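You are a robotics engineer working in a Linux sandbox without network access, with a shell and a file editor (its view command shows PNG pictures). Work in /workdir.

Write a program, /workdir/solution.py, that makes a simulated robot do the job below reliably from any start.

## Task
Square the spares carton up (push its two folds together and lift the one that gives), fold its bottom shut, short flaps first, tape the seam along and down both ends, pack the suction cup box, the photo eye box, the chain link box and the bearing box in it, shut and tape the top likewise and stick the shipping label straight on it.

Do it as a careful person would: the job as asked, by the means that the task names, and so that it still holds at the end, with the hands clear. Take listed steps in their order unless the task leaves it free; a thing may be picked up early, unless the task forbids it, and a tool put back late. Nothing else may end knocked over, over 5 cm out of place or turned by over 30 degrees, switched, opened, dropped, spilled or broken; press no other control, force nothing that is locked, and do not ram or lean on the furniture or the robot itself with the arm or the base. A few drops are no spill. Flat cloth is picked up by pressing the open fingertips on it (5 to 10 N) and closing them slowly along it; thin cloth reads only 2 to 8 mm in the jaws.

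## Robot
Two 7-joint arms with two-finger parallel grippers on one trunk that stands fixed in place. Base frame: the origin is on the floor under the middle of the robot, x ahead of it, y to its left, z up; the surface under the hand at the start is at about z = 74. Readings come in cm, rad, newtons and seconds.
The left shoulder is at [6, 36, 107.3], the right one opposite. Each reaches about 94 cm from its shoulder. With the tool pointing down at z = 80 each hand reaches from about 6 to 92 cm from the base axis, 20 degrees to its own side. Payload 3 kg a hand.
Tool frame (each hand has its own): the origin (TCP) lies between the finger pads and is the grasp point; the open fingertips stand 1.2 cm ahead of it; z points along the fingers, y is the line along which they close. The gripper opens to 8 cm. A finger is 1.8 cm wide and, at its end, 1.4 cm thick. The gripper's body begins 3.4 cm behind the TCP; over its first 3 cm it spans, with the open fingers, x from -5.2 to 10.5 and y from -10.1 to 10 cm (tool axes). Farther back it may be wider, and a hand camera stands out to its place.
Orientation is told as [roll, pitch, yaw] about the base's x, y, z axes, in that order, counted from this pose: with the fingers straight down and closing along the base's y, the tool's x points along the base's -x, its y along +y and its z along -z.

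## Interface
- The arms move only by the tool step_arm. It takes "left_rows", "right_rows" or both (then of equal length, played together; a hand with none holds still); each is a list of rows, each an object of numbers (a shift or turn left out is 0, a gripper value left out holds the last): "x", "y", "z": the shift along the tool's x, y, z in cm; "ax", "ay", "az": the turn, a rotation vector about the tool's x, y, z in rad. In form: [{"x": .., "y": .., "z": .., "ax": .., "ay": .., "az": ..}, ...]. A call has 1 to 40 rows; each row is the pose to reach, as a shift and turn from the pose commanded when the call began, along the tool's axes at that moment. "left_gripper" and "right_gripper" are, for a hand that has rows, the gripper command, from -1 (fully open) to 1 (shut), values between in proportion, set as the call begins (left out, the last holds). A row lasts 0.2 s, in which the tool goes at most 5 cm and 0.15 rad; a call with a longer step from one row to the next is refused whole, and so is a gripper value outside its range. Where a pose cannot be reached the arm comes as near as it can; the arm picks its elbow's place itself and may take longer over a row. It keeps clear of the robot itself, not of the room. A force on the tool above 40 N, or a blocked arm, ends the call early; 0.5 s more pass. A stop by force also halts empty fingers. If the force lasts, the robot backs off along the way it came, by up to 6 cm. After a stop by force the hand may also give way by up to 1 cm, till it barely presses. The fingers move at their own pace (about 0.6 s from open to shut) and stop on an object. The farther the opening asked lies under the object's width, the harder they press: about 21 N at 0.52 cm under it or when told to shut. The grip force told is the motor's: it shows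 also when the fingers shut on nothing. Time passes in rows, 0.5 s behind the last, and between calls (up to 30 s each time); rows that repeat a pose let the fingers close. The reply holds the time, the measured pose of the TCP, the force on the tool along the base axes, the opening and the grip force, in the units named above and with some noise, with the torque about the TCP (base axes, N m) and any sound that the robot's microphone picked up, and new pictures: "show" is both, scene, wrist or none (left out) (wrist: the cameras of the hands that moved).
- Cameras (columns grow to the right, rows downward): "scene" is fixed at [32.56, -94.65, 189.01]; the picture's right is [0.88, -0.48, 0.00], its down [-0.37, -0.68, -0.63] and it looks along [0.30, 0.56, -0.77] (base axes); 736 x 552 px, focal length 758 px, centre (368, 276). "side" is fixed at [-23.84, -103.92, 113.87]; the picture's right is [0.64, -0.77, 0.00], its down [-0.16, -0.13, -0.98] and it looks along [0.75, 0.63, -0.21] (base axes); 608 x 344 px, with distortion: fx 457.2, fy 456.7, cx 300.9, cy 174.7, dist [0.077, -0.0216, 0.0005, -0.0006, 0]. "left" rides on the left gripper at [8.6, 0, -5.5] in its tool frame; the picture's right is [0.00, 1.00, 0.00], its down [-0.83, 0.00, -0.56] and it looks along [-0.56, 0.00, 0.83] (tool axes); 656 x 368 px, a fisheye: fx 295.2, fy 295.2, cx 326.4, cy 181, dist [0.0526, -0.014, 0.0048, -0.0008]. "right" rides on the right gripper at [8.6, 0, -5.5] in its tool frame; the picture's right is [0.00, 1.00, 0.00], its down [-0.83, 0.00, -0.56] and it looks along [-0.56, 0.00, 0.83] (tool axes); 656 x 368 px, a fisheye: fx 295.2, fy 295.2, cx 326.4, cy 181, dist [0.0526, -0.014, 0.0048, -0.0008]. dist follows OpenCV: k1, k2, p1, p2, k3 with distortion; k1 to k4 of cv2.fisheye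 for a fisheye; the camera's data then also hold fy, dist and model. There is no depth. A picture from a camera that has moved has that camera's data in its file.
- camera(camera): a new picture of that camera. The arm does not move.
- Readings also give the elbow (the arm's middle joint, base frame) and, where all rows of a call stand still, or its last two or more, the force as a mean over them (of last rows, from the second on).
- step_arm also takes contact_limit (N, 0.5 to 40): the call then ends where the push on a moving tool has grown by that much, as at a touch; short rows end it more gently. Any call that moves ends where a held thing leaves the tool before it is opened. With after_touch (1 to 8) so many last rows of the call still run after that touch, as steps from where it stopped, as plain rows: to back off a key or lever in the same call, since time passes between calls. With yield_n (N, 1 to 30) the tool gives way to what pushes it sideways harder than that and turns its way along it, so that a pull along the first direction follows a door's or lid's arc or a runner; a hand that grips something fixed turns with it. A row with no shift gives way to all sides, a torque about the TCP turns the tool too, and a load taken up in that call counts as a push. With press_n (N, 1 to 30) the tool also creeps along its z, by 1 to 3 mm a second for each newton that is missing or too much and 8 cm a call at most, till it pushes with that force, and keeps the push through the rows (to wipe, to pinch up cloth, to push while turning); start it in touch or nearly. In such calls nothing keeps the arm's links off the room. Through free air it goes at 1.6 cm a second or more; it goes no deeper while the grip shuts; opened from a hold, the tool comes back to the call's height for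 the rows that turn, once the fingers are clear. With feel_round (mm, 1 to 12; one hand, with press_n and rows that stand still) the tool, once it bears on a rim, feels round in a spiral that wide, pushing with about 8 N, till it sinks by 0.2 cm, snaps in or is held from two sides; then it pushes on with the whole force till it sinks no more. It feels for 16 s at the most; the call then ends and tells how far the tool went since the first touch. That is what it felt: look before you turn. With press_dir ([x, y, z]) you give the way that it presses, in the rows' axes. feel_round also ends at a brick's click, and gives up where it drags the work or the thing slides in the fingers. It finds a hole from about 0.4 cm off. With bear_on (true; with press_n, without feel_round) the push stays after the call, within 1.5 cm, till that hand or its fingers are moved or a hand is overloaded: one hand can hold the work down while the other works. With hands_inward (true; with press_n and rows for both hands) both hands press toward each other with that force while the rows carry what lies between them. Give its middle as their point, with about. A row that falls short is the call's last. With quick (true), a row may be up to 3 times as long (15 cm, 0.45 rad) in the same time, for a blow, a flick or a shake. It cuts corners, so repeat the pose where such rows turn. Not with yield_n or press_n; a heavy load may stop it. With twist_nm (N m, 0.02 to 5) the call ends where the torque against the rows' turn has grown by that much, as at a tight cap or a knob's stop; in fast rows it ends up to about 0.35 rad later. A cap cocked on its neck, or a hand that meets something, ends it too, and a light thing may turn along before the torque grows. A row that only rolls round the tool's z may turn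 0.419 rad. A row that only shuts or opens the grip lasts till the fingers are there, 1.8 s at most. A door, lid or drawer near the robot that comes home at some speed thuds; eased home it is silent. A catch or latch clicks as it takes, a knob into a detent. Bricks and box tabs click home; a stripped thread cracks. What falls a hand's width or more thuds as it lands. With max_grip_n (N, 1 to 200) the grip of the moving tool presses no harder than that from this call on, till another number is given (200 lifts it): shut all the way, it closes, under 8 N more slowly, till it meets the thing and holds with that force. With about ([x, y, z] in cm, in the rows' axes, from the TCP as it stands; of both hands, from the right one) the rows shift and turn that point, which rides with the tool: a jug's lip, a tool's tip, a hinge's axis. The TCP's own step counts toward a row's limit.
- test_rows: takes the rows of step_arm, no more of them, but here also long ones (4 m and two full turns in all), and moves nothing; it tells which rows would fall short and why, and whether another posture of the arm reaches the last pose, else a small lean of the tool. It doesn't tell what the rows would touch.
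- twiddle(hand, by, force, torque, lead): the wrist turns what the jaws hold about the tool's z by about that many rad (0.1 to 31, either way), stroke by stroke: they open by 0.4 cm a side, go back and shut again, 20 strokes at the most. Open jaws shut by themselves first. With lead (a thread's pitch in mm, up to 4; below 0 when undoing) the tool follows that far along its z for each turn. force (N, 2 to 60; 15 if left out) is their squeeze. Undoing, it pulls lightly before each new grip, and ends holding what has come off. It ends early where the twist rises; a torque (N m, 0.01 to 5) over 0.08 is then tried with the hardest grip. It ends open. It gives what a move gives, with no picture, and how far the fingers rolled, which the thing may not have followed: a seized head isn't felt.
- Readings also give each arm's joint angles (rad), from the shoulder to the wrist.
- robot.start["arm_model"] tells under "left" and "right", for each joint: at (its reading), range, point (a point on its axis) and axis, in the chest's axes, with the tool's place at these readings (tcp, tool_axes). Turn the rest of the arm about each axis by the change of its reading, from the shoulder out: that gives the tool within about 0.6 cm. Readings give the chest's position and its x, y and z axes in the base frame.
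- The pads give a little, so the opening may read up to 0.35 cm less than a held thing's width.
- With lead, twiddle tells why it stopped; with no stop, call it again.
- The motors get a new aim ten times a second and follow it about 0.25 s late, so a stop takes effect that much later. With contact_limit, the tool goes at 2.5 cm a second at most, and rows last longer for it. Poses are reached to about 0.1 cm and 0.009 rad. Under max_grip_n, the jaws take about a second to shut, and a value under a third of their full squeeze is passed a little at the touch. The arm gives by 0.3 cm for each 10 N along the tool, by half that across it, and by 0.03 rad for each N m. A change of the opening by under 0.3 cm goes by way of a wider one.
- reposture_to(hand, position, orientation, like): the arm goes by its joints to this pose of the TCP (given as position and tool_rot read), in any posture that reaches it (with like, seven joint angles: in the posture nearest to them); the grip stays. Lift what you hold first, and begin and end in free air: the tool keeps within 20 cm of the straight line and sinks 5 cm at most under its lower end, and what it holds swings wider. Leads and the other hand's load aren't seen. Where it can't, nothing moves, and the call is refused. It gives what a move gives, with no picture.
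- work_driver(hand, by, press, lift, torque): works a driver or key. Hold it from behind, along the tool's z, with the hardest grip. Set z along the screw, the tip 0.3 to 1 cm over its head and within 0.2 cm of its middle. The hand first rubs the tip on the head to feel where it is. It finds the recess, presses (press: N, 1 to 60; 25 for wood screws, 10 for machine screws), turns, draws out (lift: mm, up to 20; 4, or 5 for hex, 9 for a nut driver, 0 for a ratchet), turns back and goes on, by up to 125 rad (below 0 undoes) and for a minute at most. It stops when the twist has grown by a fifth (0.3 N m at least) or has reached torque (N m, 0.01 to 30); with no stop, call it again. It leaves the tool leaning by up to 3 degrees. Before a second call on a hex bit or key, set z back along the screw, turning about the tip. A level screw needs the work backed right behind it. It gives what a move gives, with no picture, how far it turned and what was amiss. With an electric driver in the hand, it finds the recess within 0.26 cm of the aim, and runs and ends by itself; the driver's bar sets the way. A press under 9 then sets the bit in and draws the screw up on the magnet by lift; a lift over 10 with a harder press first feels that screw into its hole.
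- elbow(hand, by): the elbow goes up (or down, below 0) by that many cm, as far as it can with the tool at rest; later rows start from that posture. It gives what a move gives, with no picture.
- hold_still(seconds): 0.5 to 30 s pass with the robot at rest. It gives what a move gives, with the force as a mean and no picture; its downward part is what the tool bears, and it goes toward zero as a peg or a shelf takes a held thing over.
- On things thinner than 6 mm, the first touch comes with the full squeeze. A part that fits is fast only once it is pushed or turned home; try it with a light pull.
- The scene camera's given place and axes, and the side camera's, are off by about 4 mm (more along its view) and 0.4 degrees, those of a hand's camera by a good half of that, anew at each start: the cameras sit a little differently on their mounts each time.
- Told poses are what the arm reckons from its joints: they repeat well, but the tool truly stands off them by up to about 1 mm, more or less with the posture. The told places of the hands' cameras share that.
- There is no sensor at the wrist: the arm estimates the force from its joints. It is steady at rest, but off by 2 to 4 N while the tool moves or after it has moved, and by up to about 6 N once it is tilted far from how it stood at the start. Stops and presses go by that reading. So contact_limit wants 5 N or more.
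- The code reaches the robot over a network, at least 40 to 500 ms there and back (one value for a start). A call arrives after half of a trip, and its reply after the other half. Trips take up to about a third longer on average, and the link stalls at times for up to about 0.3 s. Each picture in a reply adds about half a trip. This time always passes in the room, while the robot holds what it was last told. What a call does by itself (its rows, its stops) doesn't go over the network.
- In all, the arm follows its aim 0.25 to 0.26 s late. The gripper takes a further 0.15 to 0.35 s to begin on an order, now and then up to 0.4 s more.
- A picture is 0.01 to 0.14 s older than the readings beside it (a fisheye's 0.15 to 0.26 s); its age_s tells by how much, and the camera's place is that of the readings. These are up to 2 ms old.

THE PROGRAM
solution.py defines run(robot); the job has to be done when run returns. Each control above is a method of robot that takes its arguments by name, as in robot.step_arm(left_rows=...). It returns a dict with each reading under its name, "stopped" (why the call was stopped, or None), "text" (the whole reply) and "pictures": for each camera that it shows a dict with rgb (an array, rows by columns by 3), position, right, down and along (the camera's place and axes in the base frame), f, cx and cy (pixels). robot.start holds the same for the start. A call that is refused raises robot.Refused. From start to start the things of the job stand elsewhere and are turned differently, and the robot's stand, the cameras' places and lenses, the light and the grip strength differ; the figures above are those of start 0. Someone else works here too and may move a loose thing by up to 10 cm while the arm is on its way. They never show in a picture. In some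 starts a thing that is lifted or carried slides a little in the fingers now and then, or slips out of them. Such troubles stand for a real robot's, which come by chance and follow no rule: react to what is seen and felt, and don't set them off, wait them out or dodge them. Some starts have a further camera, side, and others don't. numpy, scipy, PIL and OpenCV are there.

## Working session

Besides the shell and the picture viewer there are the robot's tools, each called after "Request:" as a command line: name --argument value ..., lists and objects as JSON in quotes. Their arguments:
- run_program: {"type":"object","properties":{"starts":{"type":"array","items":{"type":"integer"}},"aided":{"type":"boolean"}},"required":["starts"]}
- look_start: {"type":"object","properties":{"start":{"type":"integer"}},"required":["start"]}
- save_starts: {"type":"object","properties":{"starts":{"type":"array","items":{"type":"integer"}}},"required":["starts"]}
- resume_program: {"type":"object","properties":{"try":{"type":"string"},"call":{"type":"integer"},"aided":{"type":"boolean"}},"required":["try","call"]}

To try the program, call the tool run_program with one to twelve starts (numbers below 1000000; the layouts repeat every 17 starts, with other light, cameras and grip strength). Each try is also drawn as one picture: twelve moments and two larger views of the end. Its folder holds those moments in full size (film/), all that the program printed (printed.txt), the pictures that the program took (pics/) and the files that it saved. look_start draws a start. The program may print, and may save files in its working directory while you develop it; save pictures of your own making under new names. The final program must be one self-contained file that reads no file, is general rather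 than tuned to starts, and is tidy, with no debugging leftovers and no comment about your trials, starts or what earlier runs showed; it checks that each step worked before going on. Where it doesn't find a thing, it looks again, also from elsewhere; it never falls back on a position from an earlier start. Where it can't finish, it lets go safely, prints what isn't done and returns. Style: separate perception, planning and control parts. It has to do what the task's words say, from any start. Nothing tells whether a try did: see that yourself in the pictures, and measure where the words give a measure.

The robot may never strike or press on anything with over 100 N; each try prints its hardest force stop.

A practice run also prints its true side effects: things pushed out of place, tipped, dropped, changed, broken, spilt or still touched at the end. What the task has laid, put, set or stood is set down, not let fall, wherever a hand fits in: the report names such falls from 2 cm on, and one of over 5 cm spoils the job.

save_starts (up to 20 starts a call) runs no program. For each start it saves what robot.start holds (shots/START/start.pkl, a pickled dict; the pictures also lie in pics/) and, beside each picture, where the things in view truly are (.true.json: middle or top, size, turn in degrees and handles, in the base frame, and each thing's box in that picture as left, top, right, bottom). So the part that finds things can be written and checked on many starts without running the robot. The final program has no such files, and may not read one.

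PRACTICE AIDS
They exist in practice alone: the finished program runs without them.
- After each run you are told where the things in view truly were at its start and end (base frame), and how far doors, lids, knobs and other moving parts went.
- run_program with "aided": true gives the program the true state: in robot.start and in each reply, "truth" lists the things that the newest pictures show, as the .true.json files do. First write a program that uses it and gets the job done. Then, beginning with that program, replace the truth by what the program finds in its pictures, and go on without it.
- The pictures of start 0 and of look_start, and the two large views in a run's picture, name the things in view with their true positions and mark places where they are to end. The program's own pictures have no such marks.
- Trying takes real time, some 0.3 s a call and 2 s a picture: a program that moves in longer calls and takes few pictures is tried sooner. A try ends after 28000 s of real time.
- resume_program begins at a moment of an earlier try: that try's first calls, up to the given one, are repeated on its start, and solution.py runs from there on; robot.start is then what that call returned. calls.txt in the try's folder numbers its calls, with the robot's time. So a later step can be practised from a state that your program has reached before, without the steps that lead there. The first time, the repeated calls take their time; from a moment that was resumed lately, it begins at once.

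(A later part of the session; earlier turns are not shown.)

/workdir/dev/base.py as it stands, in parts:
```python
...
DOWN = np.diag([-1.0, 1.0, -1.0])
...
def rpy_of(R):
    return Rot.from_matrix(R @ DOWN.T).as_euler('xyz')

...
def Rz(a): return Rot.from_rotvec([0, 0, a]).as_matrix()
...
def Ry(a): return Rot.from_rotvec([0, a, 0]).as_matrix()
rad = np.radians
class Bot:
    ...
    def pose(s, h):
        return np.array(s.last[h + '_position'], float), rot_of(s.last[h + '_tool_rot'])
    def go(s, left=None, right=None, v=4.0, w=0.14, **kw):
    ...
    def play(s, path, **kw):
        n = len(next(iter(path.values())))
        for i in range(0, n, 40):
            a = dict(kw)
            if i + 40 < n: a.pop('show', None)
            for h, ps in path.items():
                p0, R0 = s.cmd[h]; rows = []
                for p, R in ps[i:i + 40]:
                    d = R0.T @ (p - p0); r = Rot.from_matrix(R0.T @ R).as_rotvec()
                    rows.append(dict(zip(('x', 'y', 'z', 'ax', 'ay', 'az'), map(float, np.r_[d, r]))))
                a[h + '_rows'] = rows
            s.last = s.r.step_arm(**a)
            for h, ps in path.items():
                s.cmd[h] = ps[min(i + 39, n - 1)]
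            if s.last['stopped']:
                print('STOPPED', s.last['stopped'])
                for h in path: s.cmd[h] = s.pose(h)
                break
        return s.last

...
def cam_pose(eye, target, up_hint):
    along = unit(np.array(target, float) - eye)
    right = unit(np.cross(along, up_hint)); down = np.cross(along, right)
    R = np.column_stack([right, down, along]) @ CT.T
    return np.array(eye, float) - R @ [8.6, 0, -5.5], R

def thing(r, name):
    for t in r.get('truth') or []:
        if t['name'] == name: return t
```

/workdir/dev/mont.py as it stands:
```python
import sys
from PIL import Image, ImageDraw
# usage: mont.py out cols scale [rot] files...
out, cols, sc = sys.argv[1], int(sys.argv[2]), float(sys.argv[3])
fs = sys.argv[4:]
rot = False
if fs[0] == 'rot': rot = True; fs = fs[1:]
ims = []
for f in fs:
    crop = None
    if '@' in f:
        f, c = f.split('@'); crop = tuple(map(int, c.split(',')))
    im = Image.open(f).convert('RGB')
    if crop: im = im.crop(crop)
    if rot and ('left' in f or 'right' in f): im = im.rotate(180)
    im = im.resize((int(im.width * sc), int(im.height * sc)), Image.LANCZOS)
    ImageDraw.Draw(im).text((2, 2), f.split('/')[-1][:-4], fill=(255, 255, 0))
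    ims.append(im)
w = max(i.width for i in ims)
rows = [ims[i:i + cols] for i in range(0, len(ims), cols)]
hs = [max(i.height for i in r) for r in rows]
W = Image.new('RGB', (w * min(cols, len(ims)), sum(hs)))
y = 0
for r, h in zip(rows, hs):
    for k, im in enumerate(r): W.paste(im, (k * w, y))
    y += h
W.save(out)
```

Request:
run_program --starts '[9]' --aided true

```text
start 9: the program ran to its end; ended at 21 s after 12 calls; force stops 0; side effects: none; picture: runs/003_start9/film.png
truly, at the start (base frame, cm): spares carton middle [67.6, -17.3, 74.2], turned -64.0 degrees; suction cup box middle [68.4, 23.1, 75.8], turned 84.0 degrees; spares carton inside top [63.6, -19.3, 81.8], turned -64.0 degrees; photo eye box middle [61.5, 21.6, 75.5], turned 85.0 degrees; chain link box middle [71.0, 8.3, 75.3], turned 150.0 degrees; bearing box middle [77.5, 23.3, 75.7], turned 38.0 degrees; shipping label middle [89.0, 14.4, 81.5], turned -87.0 degrees; spares carton back bottom flap middle [66.2, -34.7, 75.1], turned to 0.0 degrees (shut 90.0, open 0.0); spares carton front bottom flap middle [59.6, -21.2, 74.2], turned to 0.0 degrees (shut 90.0, open 0.0); spares carton right bottom flap middle [68.1, -37.6, 74.4], turned to -0.0 degrees (shut 90.0, open 0.0); spares carton left bottom flap middle [58.4, -17.9, 74.8], turned to 0.0 degrees (shut 90.0, open 0.0); spares carton back wall middle [74.2, -30.8, 75.1], turned to 178.0 degrees (shut 90.0, open 0.0); spares carton right wall middle [75.8, -33.9, 74.4], turned to 2.0 degrees (shut 90.0, open 0.0); spares carton left wall middle [66.1, -14.1, 74.8], turned to 2.0 degrees (shut 90.0, open 0.0); spares carton back top flap middle [82.2, -26.8, 75.1], turned to 0.0 degrees (shut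 90.0, open 0.0); spares carton right top flap middle [83.4, -30.2, 74.4], turned to -0.0 degrees (shut 90.0, open 0.0)
truly, at the end (base frame, cm): spares carton middle [67.6, -17.3, 74.2], turned -64.0 degrees; suction cup box middle [68.4, 23.1, 75.8], turned 84.0 degrees; spares carton inside top [63.6, -19.3, 81.8], turned -64.0 degrees; photo eye box middle [61.5, 21.6, 75.5], turned 85.0 degrees; chain link box middle [71.0, 8.3, 75.3], turned 150.0 degrees; bearing box middle [77.5, 23.3, 75.7], turned 38.0 degrees; shipping label middle [89.0, 14.4, 81.5], turned -87.0 degrees; spares carton right bottom flap middle [68.1, -37.6, 74.4], turned to -0.0 degrees (shut 90.0, open 0.0); red tape gun middle [85.7, -52.7, 76.9], turned -12.0 degrees; spares carton back bottom flap middle [66.2, -34.7, 75.1], turned to 0.0 degrees (shut 90.0, open 0.0); spares carton right wall middle [75.8, -33.9, 74.4], turned to 2.0 degrees (shut 90.0, open 0.0); label feeder middle [91.6, 14.5, 77.7], turned -87.0 degrees; spares carton back wall middle [74.2, -30.8, 75.1], turned to 178.0 degrees (shut 90.0, open 0.0); spares carton left top flap middle [73.7, -10.4, 74.8], turned to 0.0 degrees (shut 90.0, open 0.0); spares carton left wall middle [66.1, -14.1, 74.8], turned to 2.0 degrees (shut 90.0, open 0.0)
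truly, parts that move: spares carton back bottom flap turns from 90 (shut) to 0 (open) degrees: 0 at the start, 0 to 0 on the way, 0 at the end; spares carton front bottom flap turns from 90 (shut) to 0 (open) degrees: 0 at the start, 0 to 0 on the way, 0 at the end; spares carton right bottom flap turns from 90 (shut) to 0 (open) degrees: -0 at the start, -0 to -0 on the way, -0 at the end; spares carton left bottom flap turns from 90 (shut) to 0 (open) degrees: 0 at the start, 0 to 0 on the way, 0 at the end; spares carton back wall turns from 90 (shut) to 0 (open) degrees: 178 at the start, 178 to 178 on the way, 178 at the end; spares carton right wall turns from 90 (shut) to 0 (open) degrees: 2 at the start, 2 to 2 on the way, 2 at the end; spares carton left wall turns from 90 (shut) to 0 (open) degrees: 2 at the start, 2 to 2 on the way, 2 at the end; spares carton back top flap turns from 90 (shut) to 0 (open) degrees: 0 at the start, 0 to 0 on the way, 0 at the end
[] [62.67, -57.64, 105.75]
{'name': 'red tape gun', 'centre': [85.7, -52.7, 76.9], 'size': [30.7, 12.5, 5.8], 'yaw': -12.0, 'tilt': 0, 'foot_top_z': [74.0, 79.8], 'handles': [[76.2, -52.4, 76.9]]}
['right hand out of reach, approached as far as the arm can: row 6 (row 6: the arm is stretched; short by 3.2 cm and 0.052 rad)'] [78.59, -53.09, 97.91]
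['right hand out of reach, approached as far as the arm can: row 1 (row 1: the arm is stretched; short by 3.0 cm and 0.017 rad)'] [78.61, -53.11, 97.82]
['right hand out of reach, approached as far as the arm can: row 1 (row 1: the arm is stretched; short by 2.6 cm and 0.052 rad)'] [78.6, -53.12, 97.77]
[] [73.15, -46.56, 102.09]
[] [74.46, -48.62, 95.93]
[] [76.62, -48.1, 95.83]
[] [62.26, -43.81, 96.24]
[] [52.93, -42.45, 97.65]
[] [47.39, -48.6, 95.45]
[] [51.91, -58.9, 97.66]
[] [60.18, -62.59, 98.32]
```

```bash
cd /workdir; P=runs/003_start9/pics; ls $P | grep right.png | tr '\n' ' '; ls runs/003_start9; python3 - <<'EOF'
import pickle
log=pickle.load(open('/workdir/runs/003_start9/log.pkl','rb'))
r=log[1]
print([k for k in r]); print(r['text']); print(list(r['pictures']))
EOF
```

```text
000_right.png 001_right.png 002_right.png 003_right.png 004_right.png 005_right.png 006_right.png 007_right.png 008_right.png 009_right.png 010_right.png 011_right.png 012_right.png calls.txt
film
film.png
log.pkl
pics
printed.txt
solution.py
['stopped', 'text', 'clock', 'left_position', 'left_tool_rot', 'left_force', 'left_moment', 'left_finger_gap', 'left_grasp_force', 'left_joint angles', 'left_elbow', 'right_position', 'right_tool_rot', 'right_force', 'right_moment', 'right_finger_gap', 'right_grasp_force', 'right_joint angles', 'right_elbow', 'right hand out of reach, approached as far as the arm can', "right joints allow a turn about the tool's z of", 'chest position', 'chest axes', 'truth', 'pictures']
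clock: 4.2
left_position: [57.98, 23.27, 98.23]
left_tool_rot: [0.0, 0.0, 0.0]
left_force: [0.4, -0.5, 1.3]
left_moment: [0.0, 0.11, -0.09]
left_finger_gap: 8.0
left_grasp_force: 0.0
left_joint angles: [0.152, 0.073, 0.089, 2.224, -0.009, 0.846, 0.246]
left_elbow: [16.3, 33.69, 138.19]
right_position: [78.59, -53.09, 97.91]
right_tool_rot: [-0.058, 0.243, -0.103]
right_force: [-0.2, 0.3, -0.8]
right_moment: [-0.03, 0.16, 0.12]
right_finger_gap: 8.0
right_grasp_force: 0.0
right_joint angles: [-0.176, 1.152, -0.113, 0.443, 0.016, 1.782, -0.136]
right_elbow: [37.49, -42.61, 112.69]
right hand out of reach, approached as far as the arm can: row 6 (row 6: the arm is stretched; short by 3.2 cm and 0.052 rad)
right joints allow a turn about the tool's z of: [2.269, -3.491]
chest position: [-0.0, 0.0, 107.29]
chest axes: [[1.0, 0.0, 0.0], [0.0, 1.0, 0.0], [0.0, 0.0, 1.0]]
['scene', 'right']
```

```bash
cd /workdir && python3 - <<'EOF'
s=open('dev/base.py').read()
s=s.replace("""            if s.last['stopped']:
                print('STOPPED', s.last['stopped'])
                for h in path: s.cmd[h] = s.pose(h)
                break
""","""            s.n += 1
            for h in path:
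                for k in s.last:
                    if k.startswith(h) and 'reach' in k:
                        print('call', s.n, h, 'REACH', s.last[k]); s.cmd[h] = s.pose(h)
            if s.last['stopped']:
                print('call', s.n, 'STOPPED', s.last['stopped'])
                for h in path: s.cmd[h] = s.pose(h)
                break
""")
open('dev/base.py','w').write(s)
EOF
cat dev/base.py > solution.py; cat >> solution.py <<'EOF'

def run(robot):
    b = Bot(robot); log = []
    def look(h, eye, tgt, up=(0, 0, -1), show='wrist'):
        r = b.go(**{h: cam_pose(np.array(eye,float), tgt, up)}, show=show); log.append(r)
        return r
    r = look('right', (55, -55, 112), (75, -62, 74))
    g = thing(r, 'red tape gun'); print(g)
    c = np.array(g['centre']); Y = Rz(rad(g['yaw'])); hd = np.array(g['handles'][0])
    R = Y @ DOWN
    log.append(b.go(right=(hd + [0, 0, 12], R), show='wrist'))
    log.append(b.go(right=(hd + [0, 0, 0], R), v=2, show='wrist'))
    r = b.go(right=b.cmd['right'], right_gripper=1, show='both'); log.append(r)
    print(r['right_finger_gap'], r['right_grasp_force'], r['right_force'], r['right_moment'], thing(r, 'red tape gun'))
    r = b.go(right=(hd + [0, 0, 15], R), v=1, show='both'); log.append(r)
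    print(r['right_finger_gap'], r['right_grasp_force'], r['right_force'], r['right_moment'], thing(r, 'red tape gun'))
    r = b.go(right=(np.array([55, -20, 95.]), Rz(rad(60)) @ DOWN), v=2, w=.08, show='both'); log.append(r)
    print(r['right_finger_gap'], r['right_grasp_force'], r['right_force'], r['right_moment'], thing(r, 'red tape gun'))
    r = robot.hold_still(seconds=10)
    r = robot.camera(camera='right'); print(r['text'], thing(r, 'red tape gun'), list(r))
    pickle.dump(log, open('log.pkl', 'wb'))
EOF
```

```text
(no output)
```

Request:
run_program --starts '[9]' --aided true

```text
start 9: the program ran to its end; ended at 28 s after 8 calls; force stops 0; side effects: spares gun is still touched; picture: runs/004_start9/film.png
truly, at the start (base frame, cm): spares carton middle [67.6, -17.3, 74.2], turned -64.0 degrees; suction cup box middle [68.4, 23.1, 75.8], turned 84.0 degrees; spares carton inside top [63.6, -19.3, 81.8], turned -64.0 degrees; photo eye box middle [61.5, 21.6, 75.5], turned 85.0 degrees; chain link box middle [71.0, 8.3, 75.3], turned 150.0 degrees; bearing box middle [77.5, 23.3, 75.7], turned 38.0 degrees; shipping label middle [89.0, 14.4, 81.5], turned -87.0 degrees; spares carton back bottom flap middle [66.2, -34.7, 75.1], turned to 0.0 degrees (shut 90.0, open 0.0); spares carton front bottom flap middle [59.6, -21.2, 74.2], turned to 0.0 degrees (shut 90.0, open 0.0); spares carton right bottom flap middle [68.1, -37.6, 74.4], turned to -0.0 degrees (shut 90.0, open 0.0); spares carton left bottom flap middle [58.4, -17.9, 74.8], turned to 0.0 degrees (shut 90.0, open 0.0); spares carton back wall middle [74.2, -30.8, 75.1], turned to 178.0 degrees (shut 90.0, open 0.0); spares carton right wall middle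 [75.8, -33.9, 74.4], turned to 2.0 degrees (shut 90.0, open 0.0); spares carton left wall middle [66.1, -14.1, 74.8], turned to 2.0 degrees (shut 90.0, open 0.0); spares carton back top flap middle [82.2, -26.8, 75.1], turned to 0.0 degrees (shut 90.0, open 0.0); spares carton right top flap middle [83.4, -30.2, 74.4], turned to -0.0 degrees (shut 90.0, open 0.0)
truly, at the end (base frame, cm): spares carton middle [67.6, -17.3, 74.2], turned -64.0 degrees; suction cup box middle [68.4, 23.1, 75.8], turned 84.0 degrees; spares carton inside top [63.6, -19.3, 81.8], turned -64.0 degrees; photo eye box middle [61.5, 21.6, 75.5], turned 85.0 degrees; chain link box middle [71.0, 8.3, 75.3], turned 150.0 degrees; bearing box middle [77.5, 23.3, 75.7], turned 38.0 degrees; shipping label middle [89.0, 14.4, 81.5], turned -87.0 degrees; red tape gun middle [57.0, -13.0, 89.0], turned 60.0 degrees; spares carton left bottom flap middle [58.4, -17.9, 74.8], turned to 0.0 degrees (shut 90.0, open 0.0); spares carton front bottom flap middle [59.6, -21.2, 74.2], turned to 0.0 degrees (shut 90.0, open 0.0); spares carton left wall middle [66.1, -14.1, 74.8], turned to 2.0 degrees (shut 90.0, open 0.0); spares carton back bottom flap middle [66.2, -34.7, 75.1], turned to 0.0 degrees (shut 90.0, open 0.0); spares carton left top flap middle [73.7, -10.4, 74.8], turned to 0.0 degrees (shut 90.0, open 0.0); spares carton back wall middle [74.2, -30.8, 75.1], turned to 178.0 degrees (shut 90.0, open 0.0); spares carton front top flap middle [75.6, -13.4, 74.2], turned to 0.0 degrees (shut 90.0, open 0.0); spares carton right bottom flap middle [68.1, -37.6, 74.4], turned to -0.0 degrees (shut 90.0, open 0.0)
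truly, parts that move: spares carton back bottom flap turns from 90 (shut) to 0 (open) degrees: 0 at the start, 0 to 0 on the way, 0 at the end; spares carton front bottom flap turns from 90 (shut) to 0 (open) degrees: 0 at the start, 0 to 0 on the way, 0 at the end; spares carton right bottom flap turns from 90 (shut) to 0 (open) degrees: -0 at the start, -0 to -0 on the way, -0 at the end; spares carton left bottom flap turns from 90 (shut) to 0 (open) degrees: 0 at the start, 0 to 0 on the way, 0 at the end; spares carton back wall turns from 90 (shut) to 0 (open) degrees: 178 at the start, 178 to 178 on the way, 178 at the end; spares carton right wall turns from 90 (shut) to 0 (open) degrees: 2 at the start, 2 to 2 on the way, 2 at the end; spares carton left wall turns from 90 (shut) to 0 (open) degrees: 2 at the start, 2 to 2 on the way, 2 at the end; spares carton back top flap turns from 90 (shut) to 0 (open) degrees: 0 at the start, 0 to 0 on the way, 0 at the end
{'name': 'red tape gun', 'centre': [85.7, -52.7, 76.9], 'size': [30.7, 12.5, 5.8], 'yaw': -12.0, 'tilt': 0, 'foot_top_z': [74.0, 79.8], 'handles': [[76.2, -52.4, 76.9]]}
2.2 32.8 [-0.9, -0.4, 0.5] [-0.11, 0.0, -0.04] {'name': 'red tape gun', 'centre': [85.7, -52.7, 76.9], 'size': [30.7, 12.5, 5.8], 'yaw': -12.0, 'tilt': 0, 'foot_top_z': [74.0, 79.8], 'handles': [[76.2, -52.4, 76.9]]}
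2.2 32.9 [-0.5, 0.1, -5.2] [0.06, 0.42, -0.09] {'name': 'red tape gun', 'centre': [83.7, -52.2, 85.9], 'size': [30.7, 12.5, 5.8], 'yaw': -12.0, 'tilt': 38, 'foot_top_z': [74.1, 97.8], 'handles': [[76.1, -52.4, 91.8]]}
2.2 33.2 [-0.2, -0.6, -4.7] [-0.18, 0.18, 0.08] {'name': 'red tape gun', 'centre': [57.1, -13.0, 89.0], 'size': [30.7, 12.5, 5.8], 'yaw': 60.0, 'tilt': 39, 'foot_top_z': [77.0, 101.0], 'handles': [[55.0, -20.1, 94.9]]}
taken {'name': 'red tape gun', 'centre': [57.0, -13.0, 89.0], 'size': [30.7, 12.5, 5.8], 'yaw': 60.0, 'tilt': 40, 'foot_top_z': [77.0, 101.0], 'handles': [[54.9, -20.1, 95.0]]} ['stopped', 'text', 'taken', 'truth', 'pictures']
```

```bash
cd /workdir; ls runs/004_start9/pics | grep png | tr '\n' ' '
```

```text
000_left.png 000_right.png 000_scene.png 000_side.png 001_right.png 002_right.png 003_right.png 005_right.png 005_scene.png 006_right.png 006_scene.png 007_right.png 007_scene.png 010_right.png 
```

```bash
cd /workdir && P=runs/004_start9/pics; python3 dev/mont.py pics/m.png 2 1.2 rot $P/002_right.png $P/003_right.png $P/005_right.png $P/007_right.png $P/007_scene.png runs/003_start9/pics/007_right.png
```

```text
(no output)
```

View /workdir/pics/m.png

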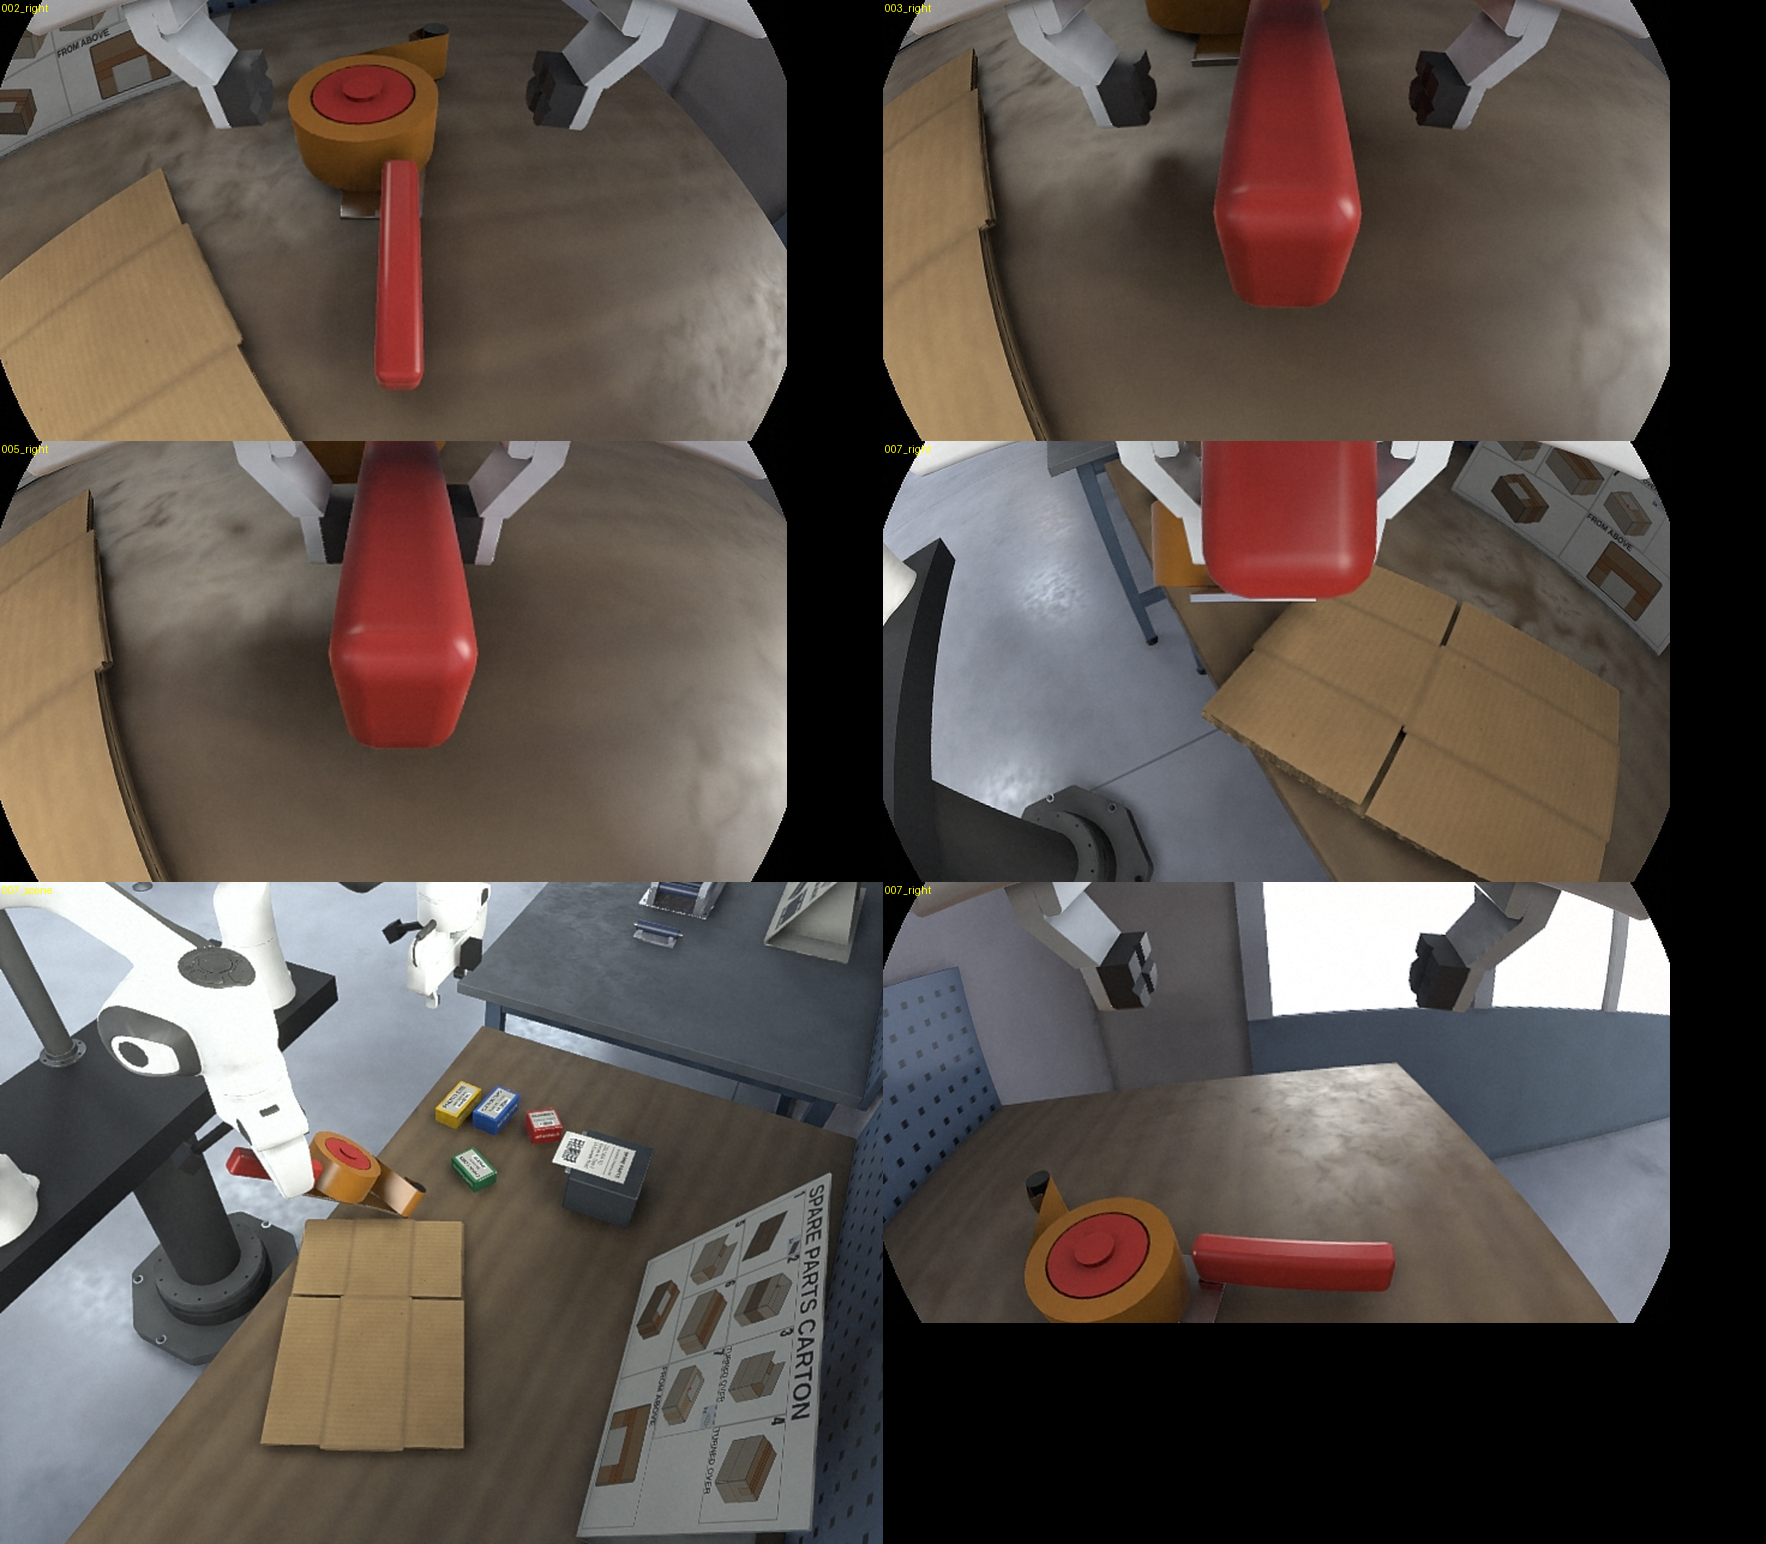

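```bash
cd /workdir && cat > dev/kin.py <<'EOF'
import numpy as np
from base import *
LO = np.array([-2.862, -1.728, -2.862, 0.105, -2.862, -0.576, -3.648]); HI = np.array([2.862, 1.728, 2.862, 3.037, 2.862, 3.124, 2.077])
SH = np.array([6., -36, 107.3]); MIR = np.diag([1., -1, 1])
def fk(q, hand='right', pts=False):
    R = Rz(q[0]) @ Ry(q[1]); p3 = SH + R @ [0, 0, 31.6]
    R = R @ Rz(q[2]); e = p3 + R @ [8.25, 0, 0]
    R = R @ Ry(q[3]); p4 = e + R @ [-8.25, 0, 0]; w = p4 + R @ [0, 0, 38.4]
    R5 = R @ Rz(q[4]); R6 = R5 @ Ry(q[5]); p7 = w + R6 @ [-8.8, 0, 0]
    R = R6 @ Rz(q[6]); p = p7 + R @ [0, 0, 20.7]
    P = np.array([SH, p3, e, p4, w, p7, p])
    if hand == 'left': P = P @ MIR; R = MIR @ R @ MIR
    return (P, R) if pts else (P[-1], R)
def ik_all(p, R, hand='right', n=200):
    """all solutions over a q7 sweep: returns q (m,7), wrist (m,3), elbow (m,3)"""
    p = np.array(p, float)
    if hand == 'left': p = MIR @ p; R = MIR @ R @ MIR
    q7 = np.linspace(LO[6], HI[6], n)
    x6 = np.cos(q7)[:, None] * R[:, 0] - np.sin(q7)[:, None] * R[:, 1]; z = R[:, 2]; y6 = np.cross(z, x6)
    W = p - 20.7 * z + 8.8 * x6; d = W - SH; D = np.linalg.norm(d, axis=1); u = d / D[:, None]
    a, b = np.hypot(31.6, 8.25), np.hypot(38.4, 8.25); al, be = np.arctan2(8.25, 31.6), np.arctan2(8.25, 38.4)
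    out = []
    with np.errstate(invalid='ignore'):
        q4 = np.pi - np.arccos((a * a + b * b - D * D) / (2 * a * b)) + al + be
        sx = 8.25 * np.cos(q4) - 31.6 * np.sin(q4) - 8.25; sz = 8.25 * np.sin(q4) + 31.6 * np.cos(q4) + 38.4
        A, B = u @ z, -(u * x6).sum(1)
        for s in (1, -1):
            q6 = np.arctan2(B, A) + s * np.arccos(sz / D / np.hypot(A, B))
            q6 = (q6 + 1.8) % (2 * np.pi) - 1.8
            z5 = np.cos(q6)[:, None] * z - np.sin(q6)[:, None] * x6; x5 = np.cross(y6, z5)
            x4 = (d - sz[:, None] * z5) / sx[:, None]; y4 = np.cross(z5, x4)
            q5 = np.arctan2((x5 * y4).sum(1), (x5 * x4).sum(1))
            z3 = np.cos(q4)[:, None] * z5 - np.sin(q4)[:, None] * x4; x3 = np.cross(y4, z3)
            for t in (1, -1):
                q2 = t * np.arccos(np.clip(z3[:, 2], -1, 1)); q1 = np.arctan2(t * z3[:, 1], t * z3[:, 0])
                y2 = np.c_[-np.sin(q1), np.cos(q1), 0 * q1]; x2 = np.cross(y2, z3)
                q3 = np.arctan2((x3 * y2).sum(1), (x3 * x2).sum(1))
                Q = np.c_[q1, q2, q3, q4, q5, q6, q7]
                ok = np.all((Q >= LO) & (Q <= HI), 1)
                out.append(np.c_[Q, W, SH + 31.6 * z3 + 8.25 * x3][ok])
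    o = np.vstack(out); M = MIR if hand == 'left' else np.eye(3)
    return o[:, :7], o[:, 7:10] @ M, o[:, 10:] @ M
def margin(p, R, hand='right'):
    """best joint-limit margin (rad) among elbow-up solutions, -1 if none"""
    Q, W, E = ik_all(p, R, hand)
    if not len(Q): return -1, None
    lo = LO.copy(); lo[3] = 0.467
    m = np.minimum(Q - lo, HI - Q).min(1); m[E[:, 2] < 92] -= 5
    i = m.argmax(); return max(m[i], -.5), Q[i]
if __name__ == '__main__':
    import pickle
    for r in pickle.load(open('/workdir/runs/003_start9/log.pkl', 'rb'))[::2]:
        for h in ('right', 'left'):
            q = np.array(r[h + '_joint angles']); p, R = fk(q, h)
            Q, W, E = ik_all(p, R, h, 2000)
            print(h, np.round(p - r[h + '_position'], 2), np.round(rpy_of(R) - r[h + '_tool_rot'], 3), len(Q), np.abs(Q - q).max(1).min() if len(Q) else None)
EOF
cd dev && python3 kin.py
```

```text
right [-0.01  0.04 -0.06] [0.001 0.002 0.001] 962 0.0004960595352286323
left [-0.02  0.01 -0.04] [0.001 0.001 0.001] 1145 0.013497092169532696
right [-0.02 -0.02  0.01] [ 0.001 -0.001  0.   ] 33 0.06626837252578155
left [-0.02  0.02 -0.03] [0.001 0.001 0.001] 1145 0.013497092169532696
right [ 0.    0.02 -0.03] [ 0.    -0.001 -0.   ] 865 0.004360216988699095
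left [-0.02  0.01 -0.03] [ 0.001  0.001 -0.001] 1145 0.013497092169532696
right [-0.04 -0.09 -0.03] [ 0.    -0.001 -0.002] 639 0.002612963611139496
left [-0.01  0.01 -0.05] [ 0.001  0.001 -0.001] 1145 0.013497092169532696
right [0.05 0.01 0.03] [ 0.001  0.    -0.002] 1286 0.0019509719356293198
left [-0.01  0.06 -0.05] [0.001 0.001 0.001] 1145 0.013497092169532696
right [ 0.01  0.01 -0.04] [ 0.001 -0.001  0.001] 1286 0.00122660181722134
left [-0.01 -0.02 -0.04] [ 0.001  0.001 -0.001] 1145 0.013497092169532696
```

```bash
cd /workdir && cat dev/base.py > solution.py; cat >> solution.py <<'EOF'

def run(robot):
    b = Bot(robot); log = []
    def look(h, eye, tgt, up=(0, 0, -1), show='wrist'):
        r = b.go(**{h: cam_pose(np.array(eye,float), tgt, up)}, show=show); log.append(r)
        return r
    def rep(r):
        g = thing(r, 'red tape gun')
        print(r['right_finger_gap'], r['right_grasp_force'], r['right_force'], r['right_moment'], g and (g['centre'], g['yaw'], g['tilt'], g['handles']))
    c = np.array([85.7, -52.7, 76.9]); Y = Rz(rad(-12)); hd = np.array([76.2, -52.4, 76.9]) + Y @ [4.3, 0, 0]
    T = Ry(rad(-38)) @ DOWN
    R = Y @ T
    b.go(right=(hd + [-5, 0, 12], R), left=(np.array([50, 35, 112.]), DOWN))
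    b.go(right=(hd + [0, 0, 0], R), v=2)
    r = b.go(right=b.cmd['right'], right_gripper=1, show='both'); log.append(r); rep(r)
    r = b.go(right=(hd + [-5, 0, 15], R), v=1, show='wrist'); log.append(r); rep(r)
    Y = Rz(rad(60)); p = np.array([55, -15, 95.])
    r = b.go(right=(p, Y @ T), v=2, w=.08, show='both'); log.append(r); rep(r)
    c = p - Y @ [-5.05, -1.68, 0]
    P = lambda *v: c + Y @ v
    look('left', P(12, -2, 22), P(12, -2, 0), Y @ [0, 1, 0]); rep(b.last)
    look('left', P(12, -2, 14), P(12, -2, 0), Y @ [0, 1, 0])
    look('left', P(21, 2, 12), P(12, -2, 0))
    look('left', P(26, 3, 2), P(12, -2, 0))
    look('left', P(22, 9, 2), P(12, -2, 0))
    look('left', P(16, 13, 3), P(12, -2, 0))
    look('left', P(14, 9, 11), P(12, -2, 0))
    look('left', P(24, -6, 11), P(12, -2, 0))
    look('left', P(27, -7, 3), P(12, -2, 0), show='both'); rep(b.last)
    pickle.dump(log, open('log.pkl', 'wb'))
EOF
```

```text
(no output)
```

Request:
run_program --starts '[9]' --aided true

```text
start 9: the program ran to its end; ended at 33 s after 14 calls; force stops 0; side effects: spares gun is still touched; picture: runs/005_start9/film.png
truly, at the start (base frame, cm): spares carton middle [67.6, -17.3, 74.2], turned -64.0 degrees; suction cup box middle [68.4, 23.1, 75.8], turned 84.0 degrees; spares carton inside top [63.6, -19.3, 81.8], turned -64.0 degrees; photo eye box middle [61.5, 21.6, 75.5], turned 85.0 degrees; chain link box middle [71.0, 8.3, 75.3], turned 150.0 degrees; bearing box middle [77.5, 23.3, 75.7], turned 38.0 degrees; shipping label middle [89.0, 14.4, 81.5], turned -87.0 degrees; spares carton back bottom flap middle [66.2, -34.7, 75.1], turned to 0.0 degrees (shut 90.0, open 0.0); spares carton front bottom flap middle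 [59.6, -21.2, 74.2], turned to 0.0 degrees (shut 90.0, open 0.0); spares carton right bottom flap middle [68.1, -37.6, 74.4], turned to -0.0 degrees (shut 90.0, open 0.0); spares carton left bottom flap middle [58.4, -17.9, 74.8], turned to 0.0 degrees (shut 90.0, open 0.0); spares carton back wall middle [74.2, -30.8, 75.1], turned to 178.0 degrees (shut 90.0, open 0.0); spares carton right wall middle [75.8, -33.9, 74.4], turned to 2.0 degrees (shut 90.0, open 0.0); spares carton left wall middle [66.1, -14.1, 74.8], turned to 2.0 degrees (shut 90.0, open 0.0); spares carton back top flap middle [82.2, -26.8, 75.1], turned to 0.0 degrees (shut 90.0, open 0.0); spares carton right top flap middle [83.4, -30.2, 74.4], turned to -0.0 degrees (shut 90.0, open 0.0)
truly, at the end (base frame, cm): spares carton middle [67.6, -17.3, 74.2], turned -64.0 degrees; suction cup box middle [68.4, 23.1, 75.8], turned 84.0 degrees; spares carton inside top [63.6, -19.3, 81.8], turned -64.0 degrees; photo eye box middle [61.5, 21.6, 75.5], turned 85.0 degrees; chain link box middle [71.0, 8.3, 75.3], turned 150.0 degrees; bearing box middle [77.5, 23.3, 75.7], turned 38.0 degrees; shipping label middle [89.0, 14.4, 81.5], turned -87.0 degrees; red tape gun middle [56.3, -9.2, 94.9], turned 60.0 degrees; spares carton left bottom flap middle [58.4, -17.9, 74.8], turned to 0.0 degrees (shut 90.0, open 0.0); spares carton front bottom flap middle [59.6, -21.2, 74.2], turned to 0.0 degrees (shut 90.0, open 0.0); spares carton left wall middle [66.1, -14.1, 74.8], turned to 2.0 degrees (shut 90.0, open 0.0); spares carton left top flap middle [73.7, -10.4, 74.8], turned to 0.0 degrees (shut 90.0, open 0.0); spares carton front top flap middle [75.6, -13.4, 74.2], turned to 0.0 degrees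 (shut 90.0, open 0.0); spares carton back bottom flap middle [66.2, -34.7, 75.1], turned to 0.0 degrees (shut 90.0, open 0.0); spares carton back wall middle [74.2, -30.8, 75.1], turned to 178.0 degrees (shut 90.0, open 0.0); spares carton right bottom flap middle [68.1, -37.6, 74.4], turned to -0.0 degrees (shut 90.0, open 0.0)
truly, parts that move: spares carton back bottom flap turns from 90 (shut) to 0 (open) degrees: 0 at the start, 0 to 0 on the way, 0 at the end; spares carton front bottom flap turns from 90 (shut) to 0 (open) degrees: 0 at the start, 0 to 0 on the way, 0 at the end; spares carton right bottom flap turns from 90 (shut) to 0 (open) degrees: -0 at the start, -0 to -0 on the way, -0 at the end; spares carton left bottom flap turns from 90 (shut) to 0 (open) degrees: 0 at the start, 0 to 0 on the way, 0 at the end; spares carton back wall turns from 90 (shut) to 0 (open) degrees: 178 at the start, 178 to 178 on the way, 178 at the end; spares carton right wall turns from 90 (shut) to 0 (open) degrees: 2 at the start, 2 to 2 on the way, 2 at the end; spares carton left wall turns from 90 (shut) to 0 (open) degrees: 2 at the start, 2 to 2 on the way, 2 at the end; spares carton back top flap turns from 90 (shut) to 0 (open) degrees: 0 at the start, 0 to 0 on the way, 0 at the end
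2.2 33.0 [-1.7, -1.3, 2.0] [0.1, 0.19, 0.16] ([86.3, -52.7, 76.9], -12.0, 0, [[76.8, -52.5, 76.9]])
2.2 33.1 [-0.7, -0.1, -4.5] [0.18, 0.21, 0.09] ([81.2, -52.7, 91.8], -12.0, 0, [[71.7, -52.5, 91.9]])
2.2 32.6 [-0.5, -1.3, -5.6] [-0.01, 0.04, 0.08] ([56.3, -9.2, 95.0], 60.0, 1, [[53.1, -18.2, 95.1]])
call 6 left REACH row 10 (row 10: the arm is stretched; short by 3.9 cm and 0.07 rad)
2.2 32.7 [0.0, -1.4, -4.6] [0.02, 0.09, 0.19] ([56.3, -9.3, 95.0], 60.0, 1, [[53.1, -18.3, 95.1]])
call 7 left REACH row 1 (row 1: the arm is stretched; short by 3.5 cm and 0.052 rad)
2.2 32.8 [-0.3, -0.8, -4.2] [-0.08, 0.14, 0.19] ([56.3, -9.2, 94.9], 60.0, 1, [[53.1, -18.2, 95.1]])
```

```bash
cd /workdir; ls runs/005_start9/pics | grep png | tr '\n' ' '
```

```text
000_left.png 000_right.png 000_scene.png 000_side.png 003_right.png 003_scene.png 004_right.png 005_right.png 005_scene.png 006_left.png 007_left.png 008_left.png 010_left.png 011_left.png 012_left.png 014_left.png 015_left.png 017_left.png 017_scene.png 
```

```bash
cd /workdir && P=runs/005_start9/pics; C=@150,30,510,330; python3 dev/mont.py pics/m.png 3 1.7 rot $P/007_left.png$C $P/008_left.png$C $P/010_left.png$C $P/011_left.png$C $P/012_left.png$C $P/014_left.png$C $P/015_left.png$C $P/017_left.png$C $P/005_right.png$C
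```

```text
(no output)
```

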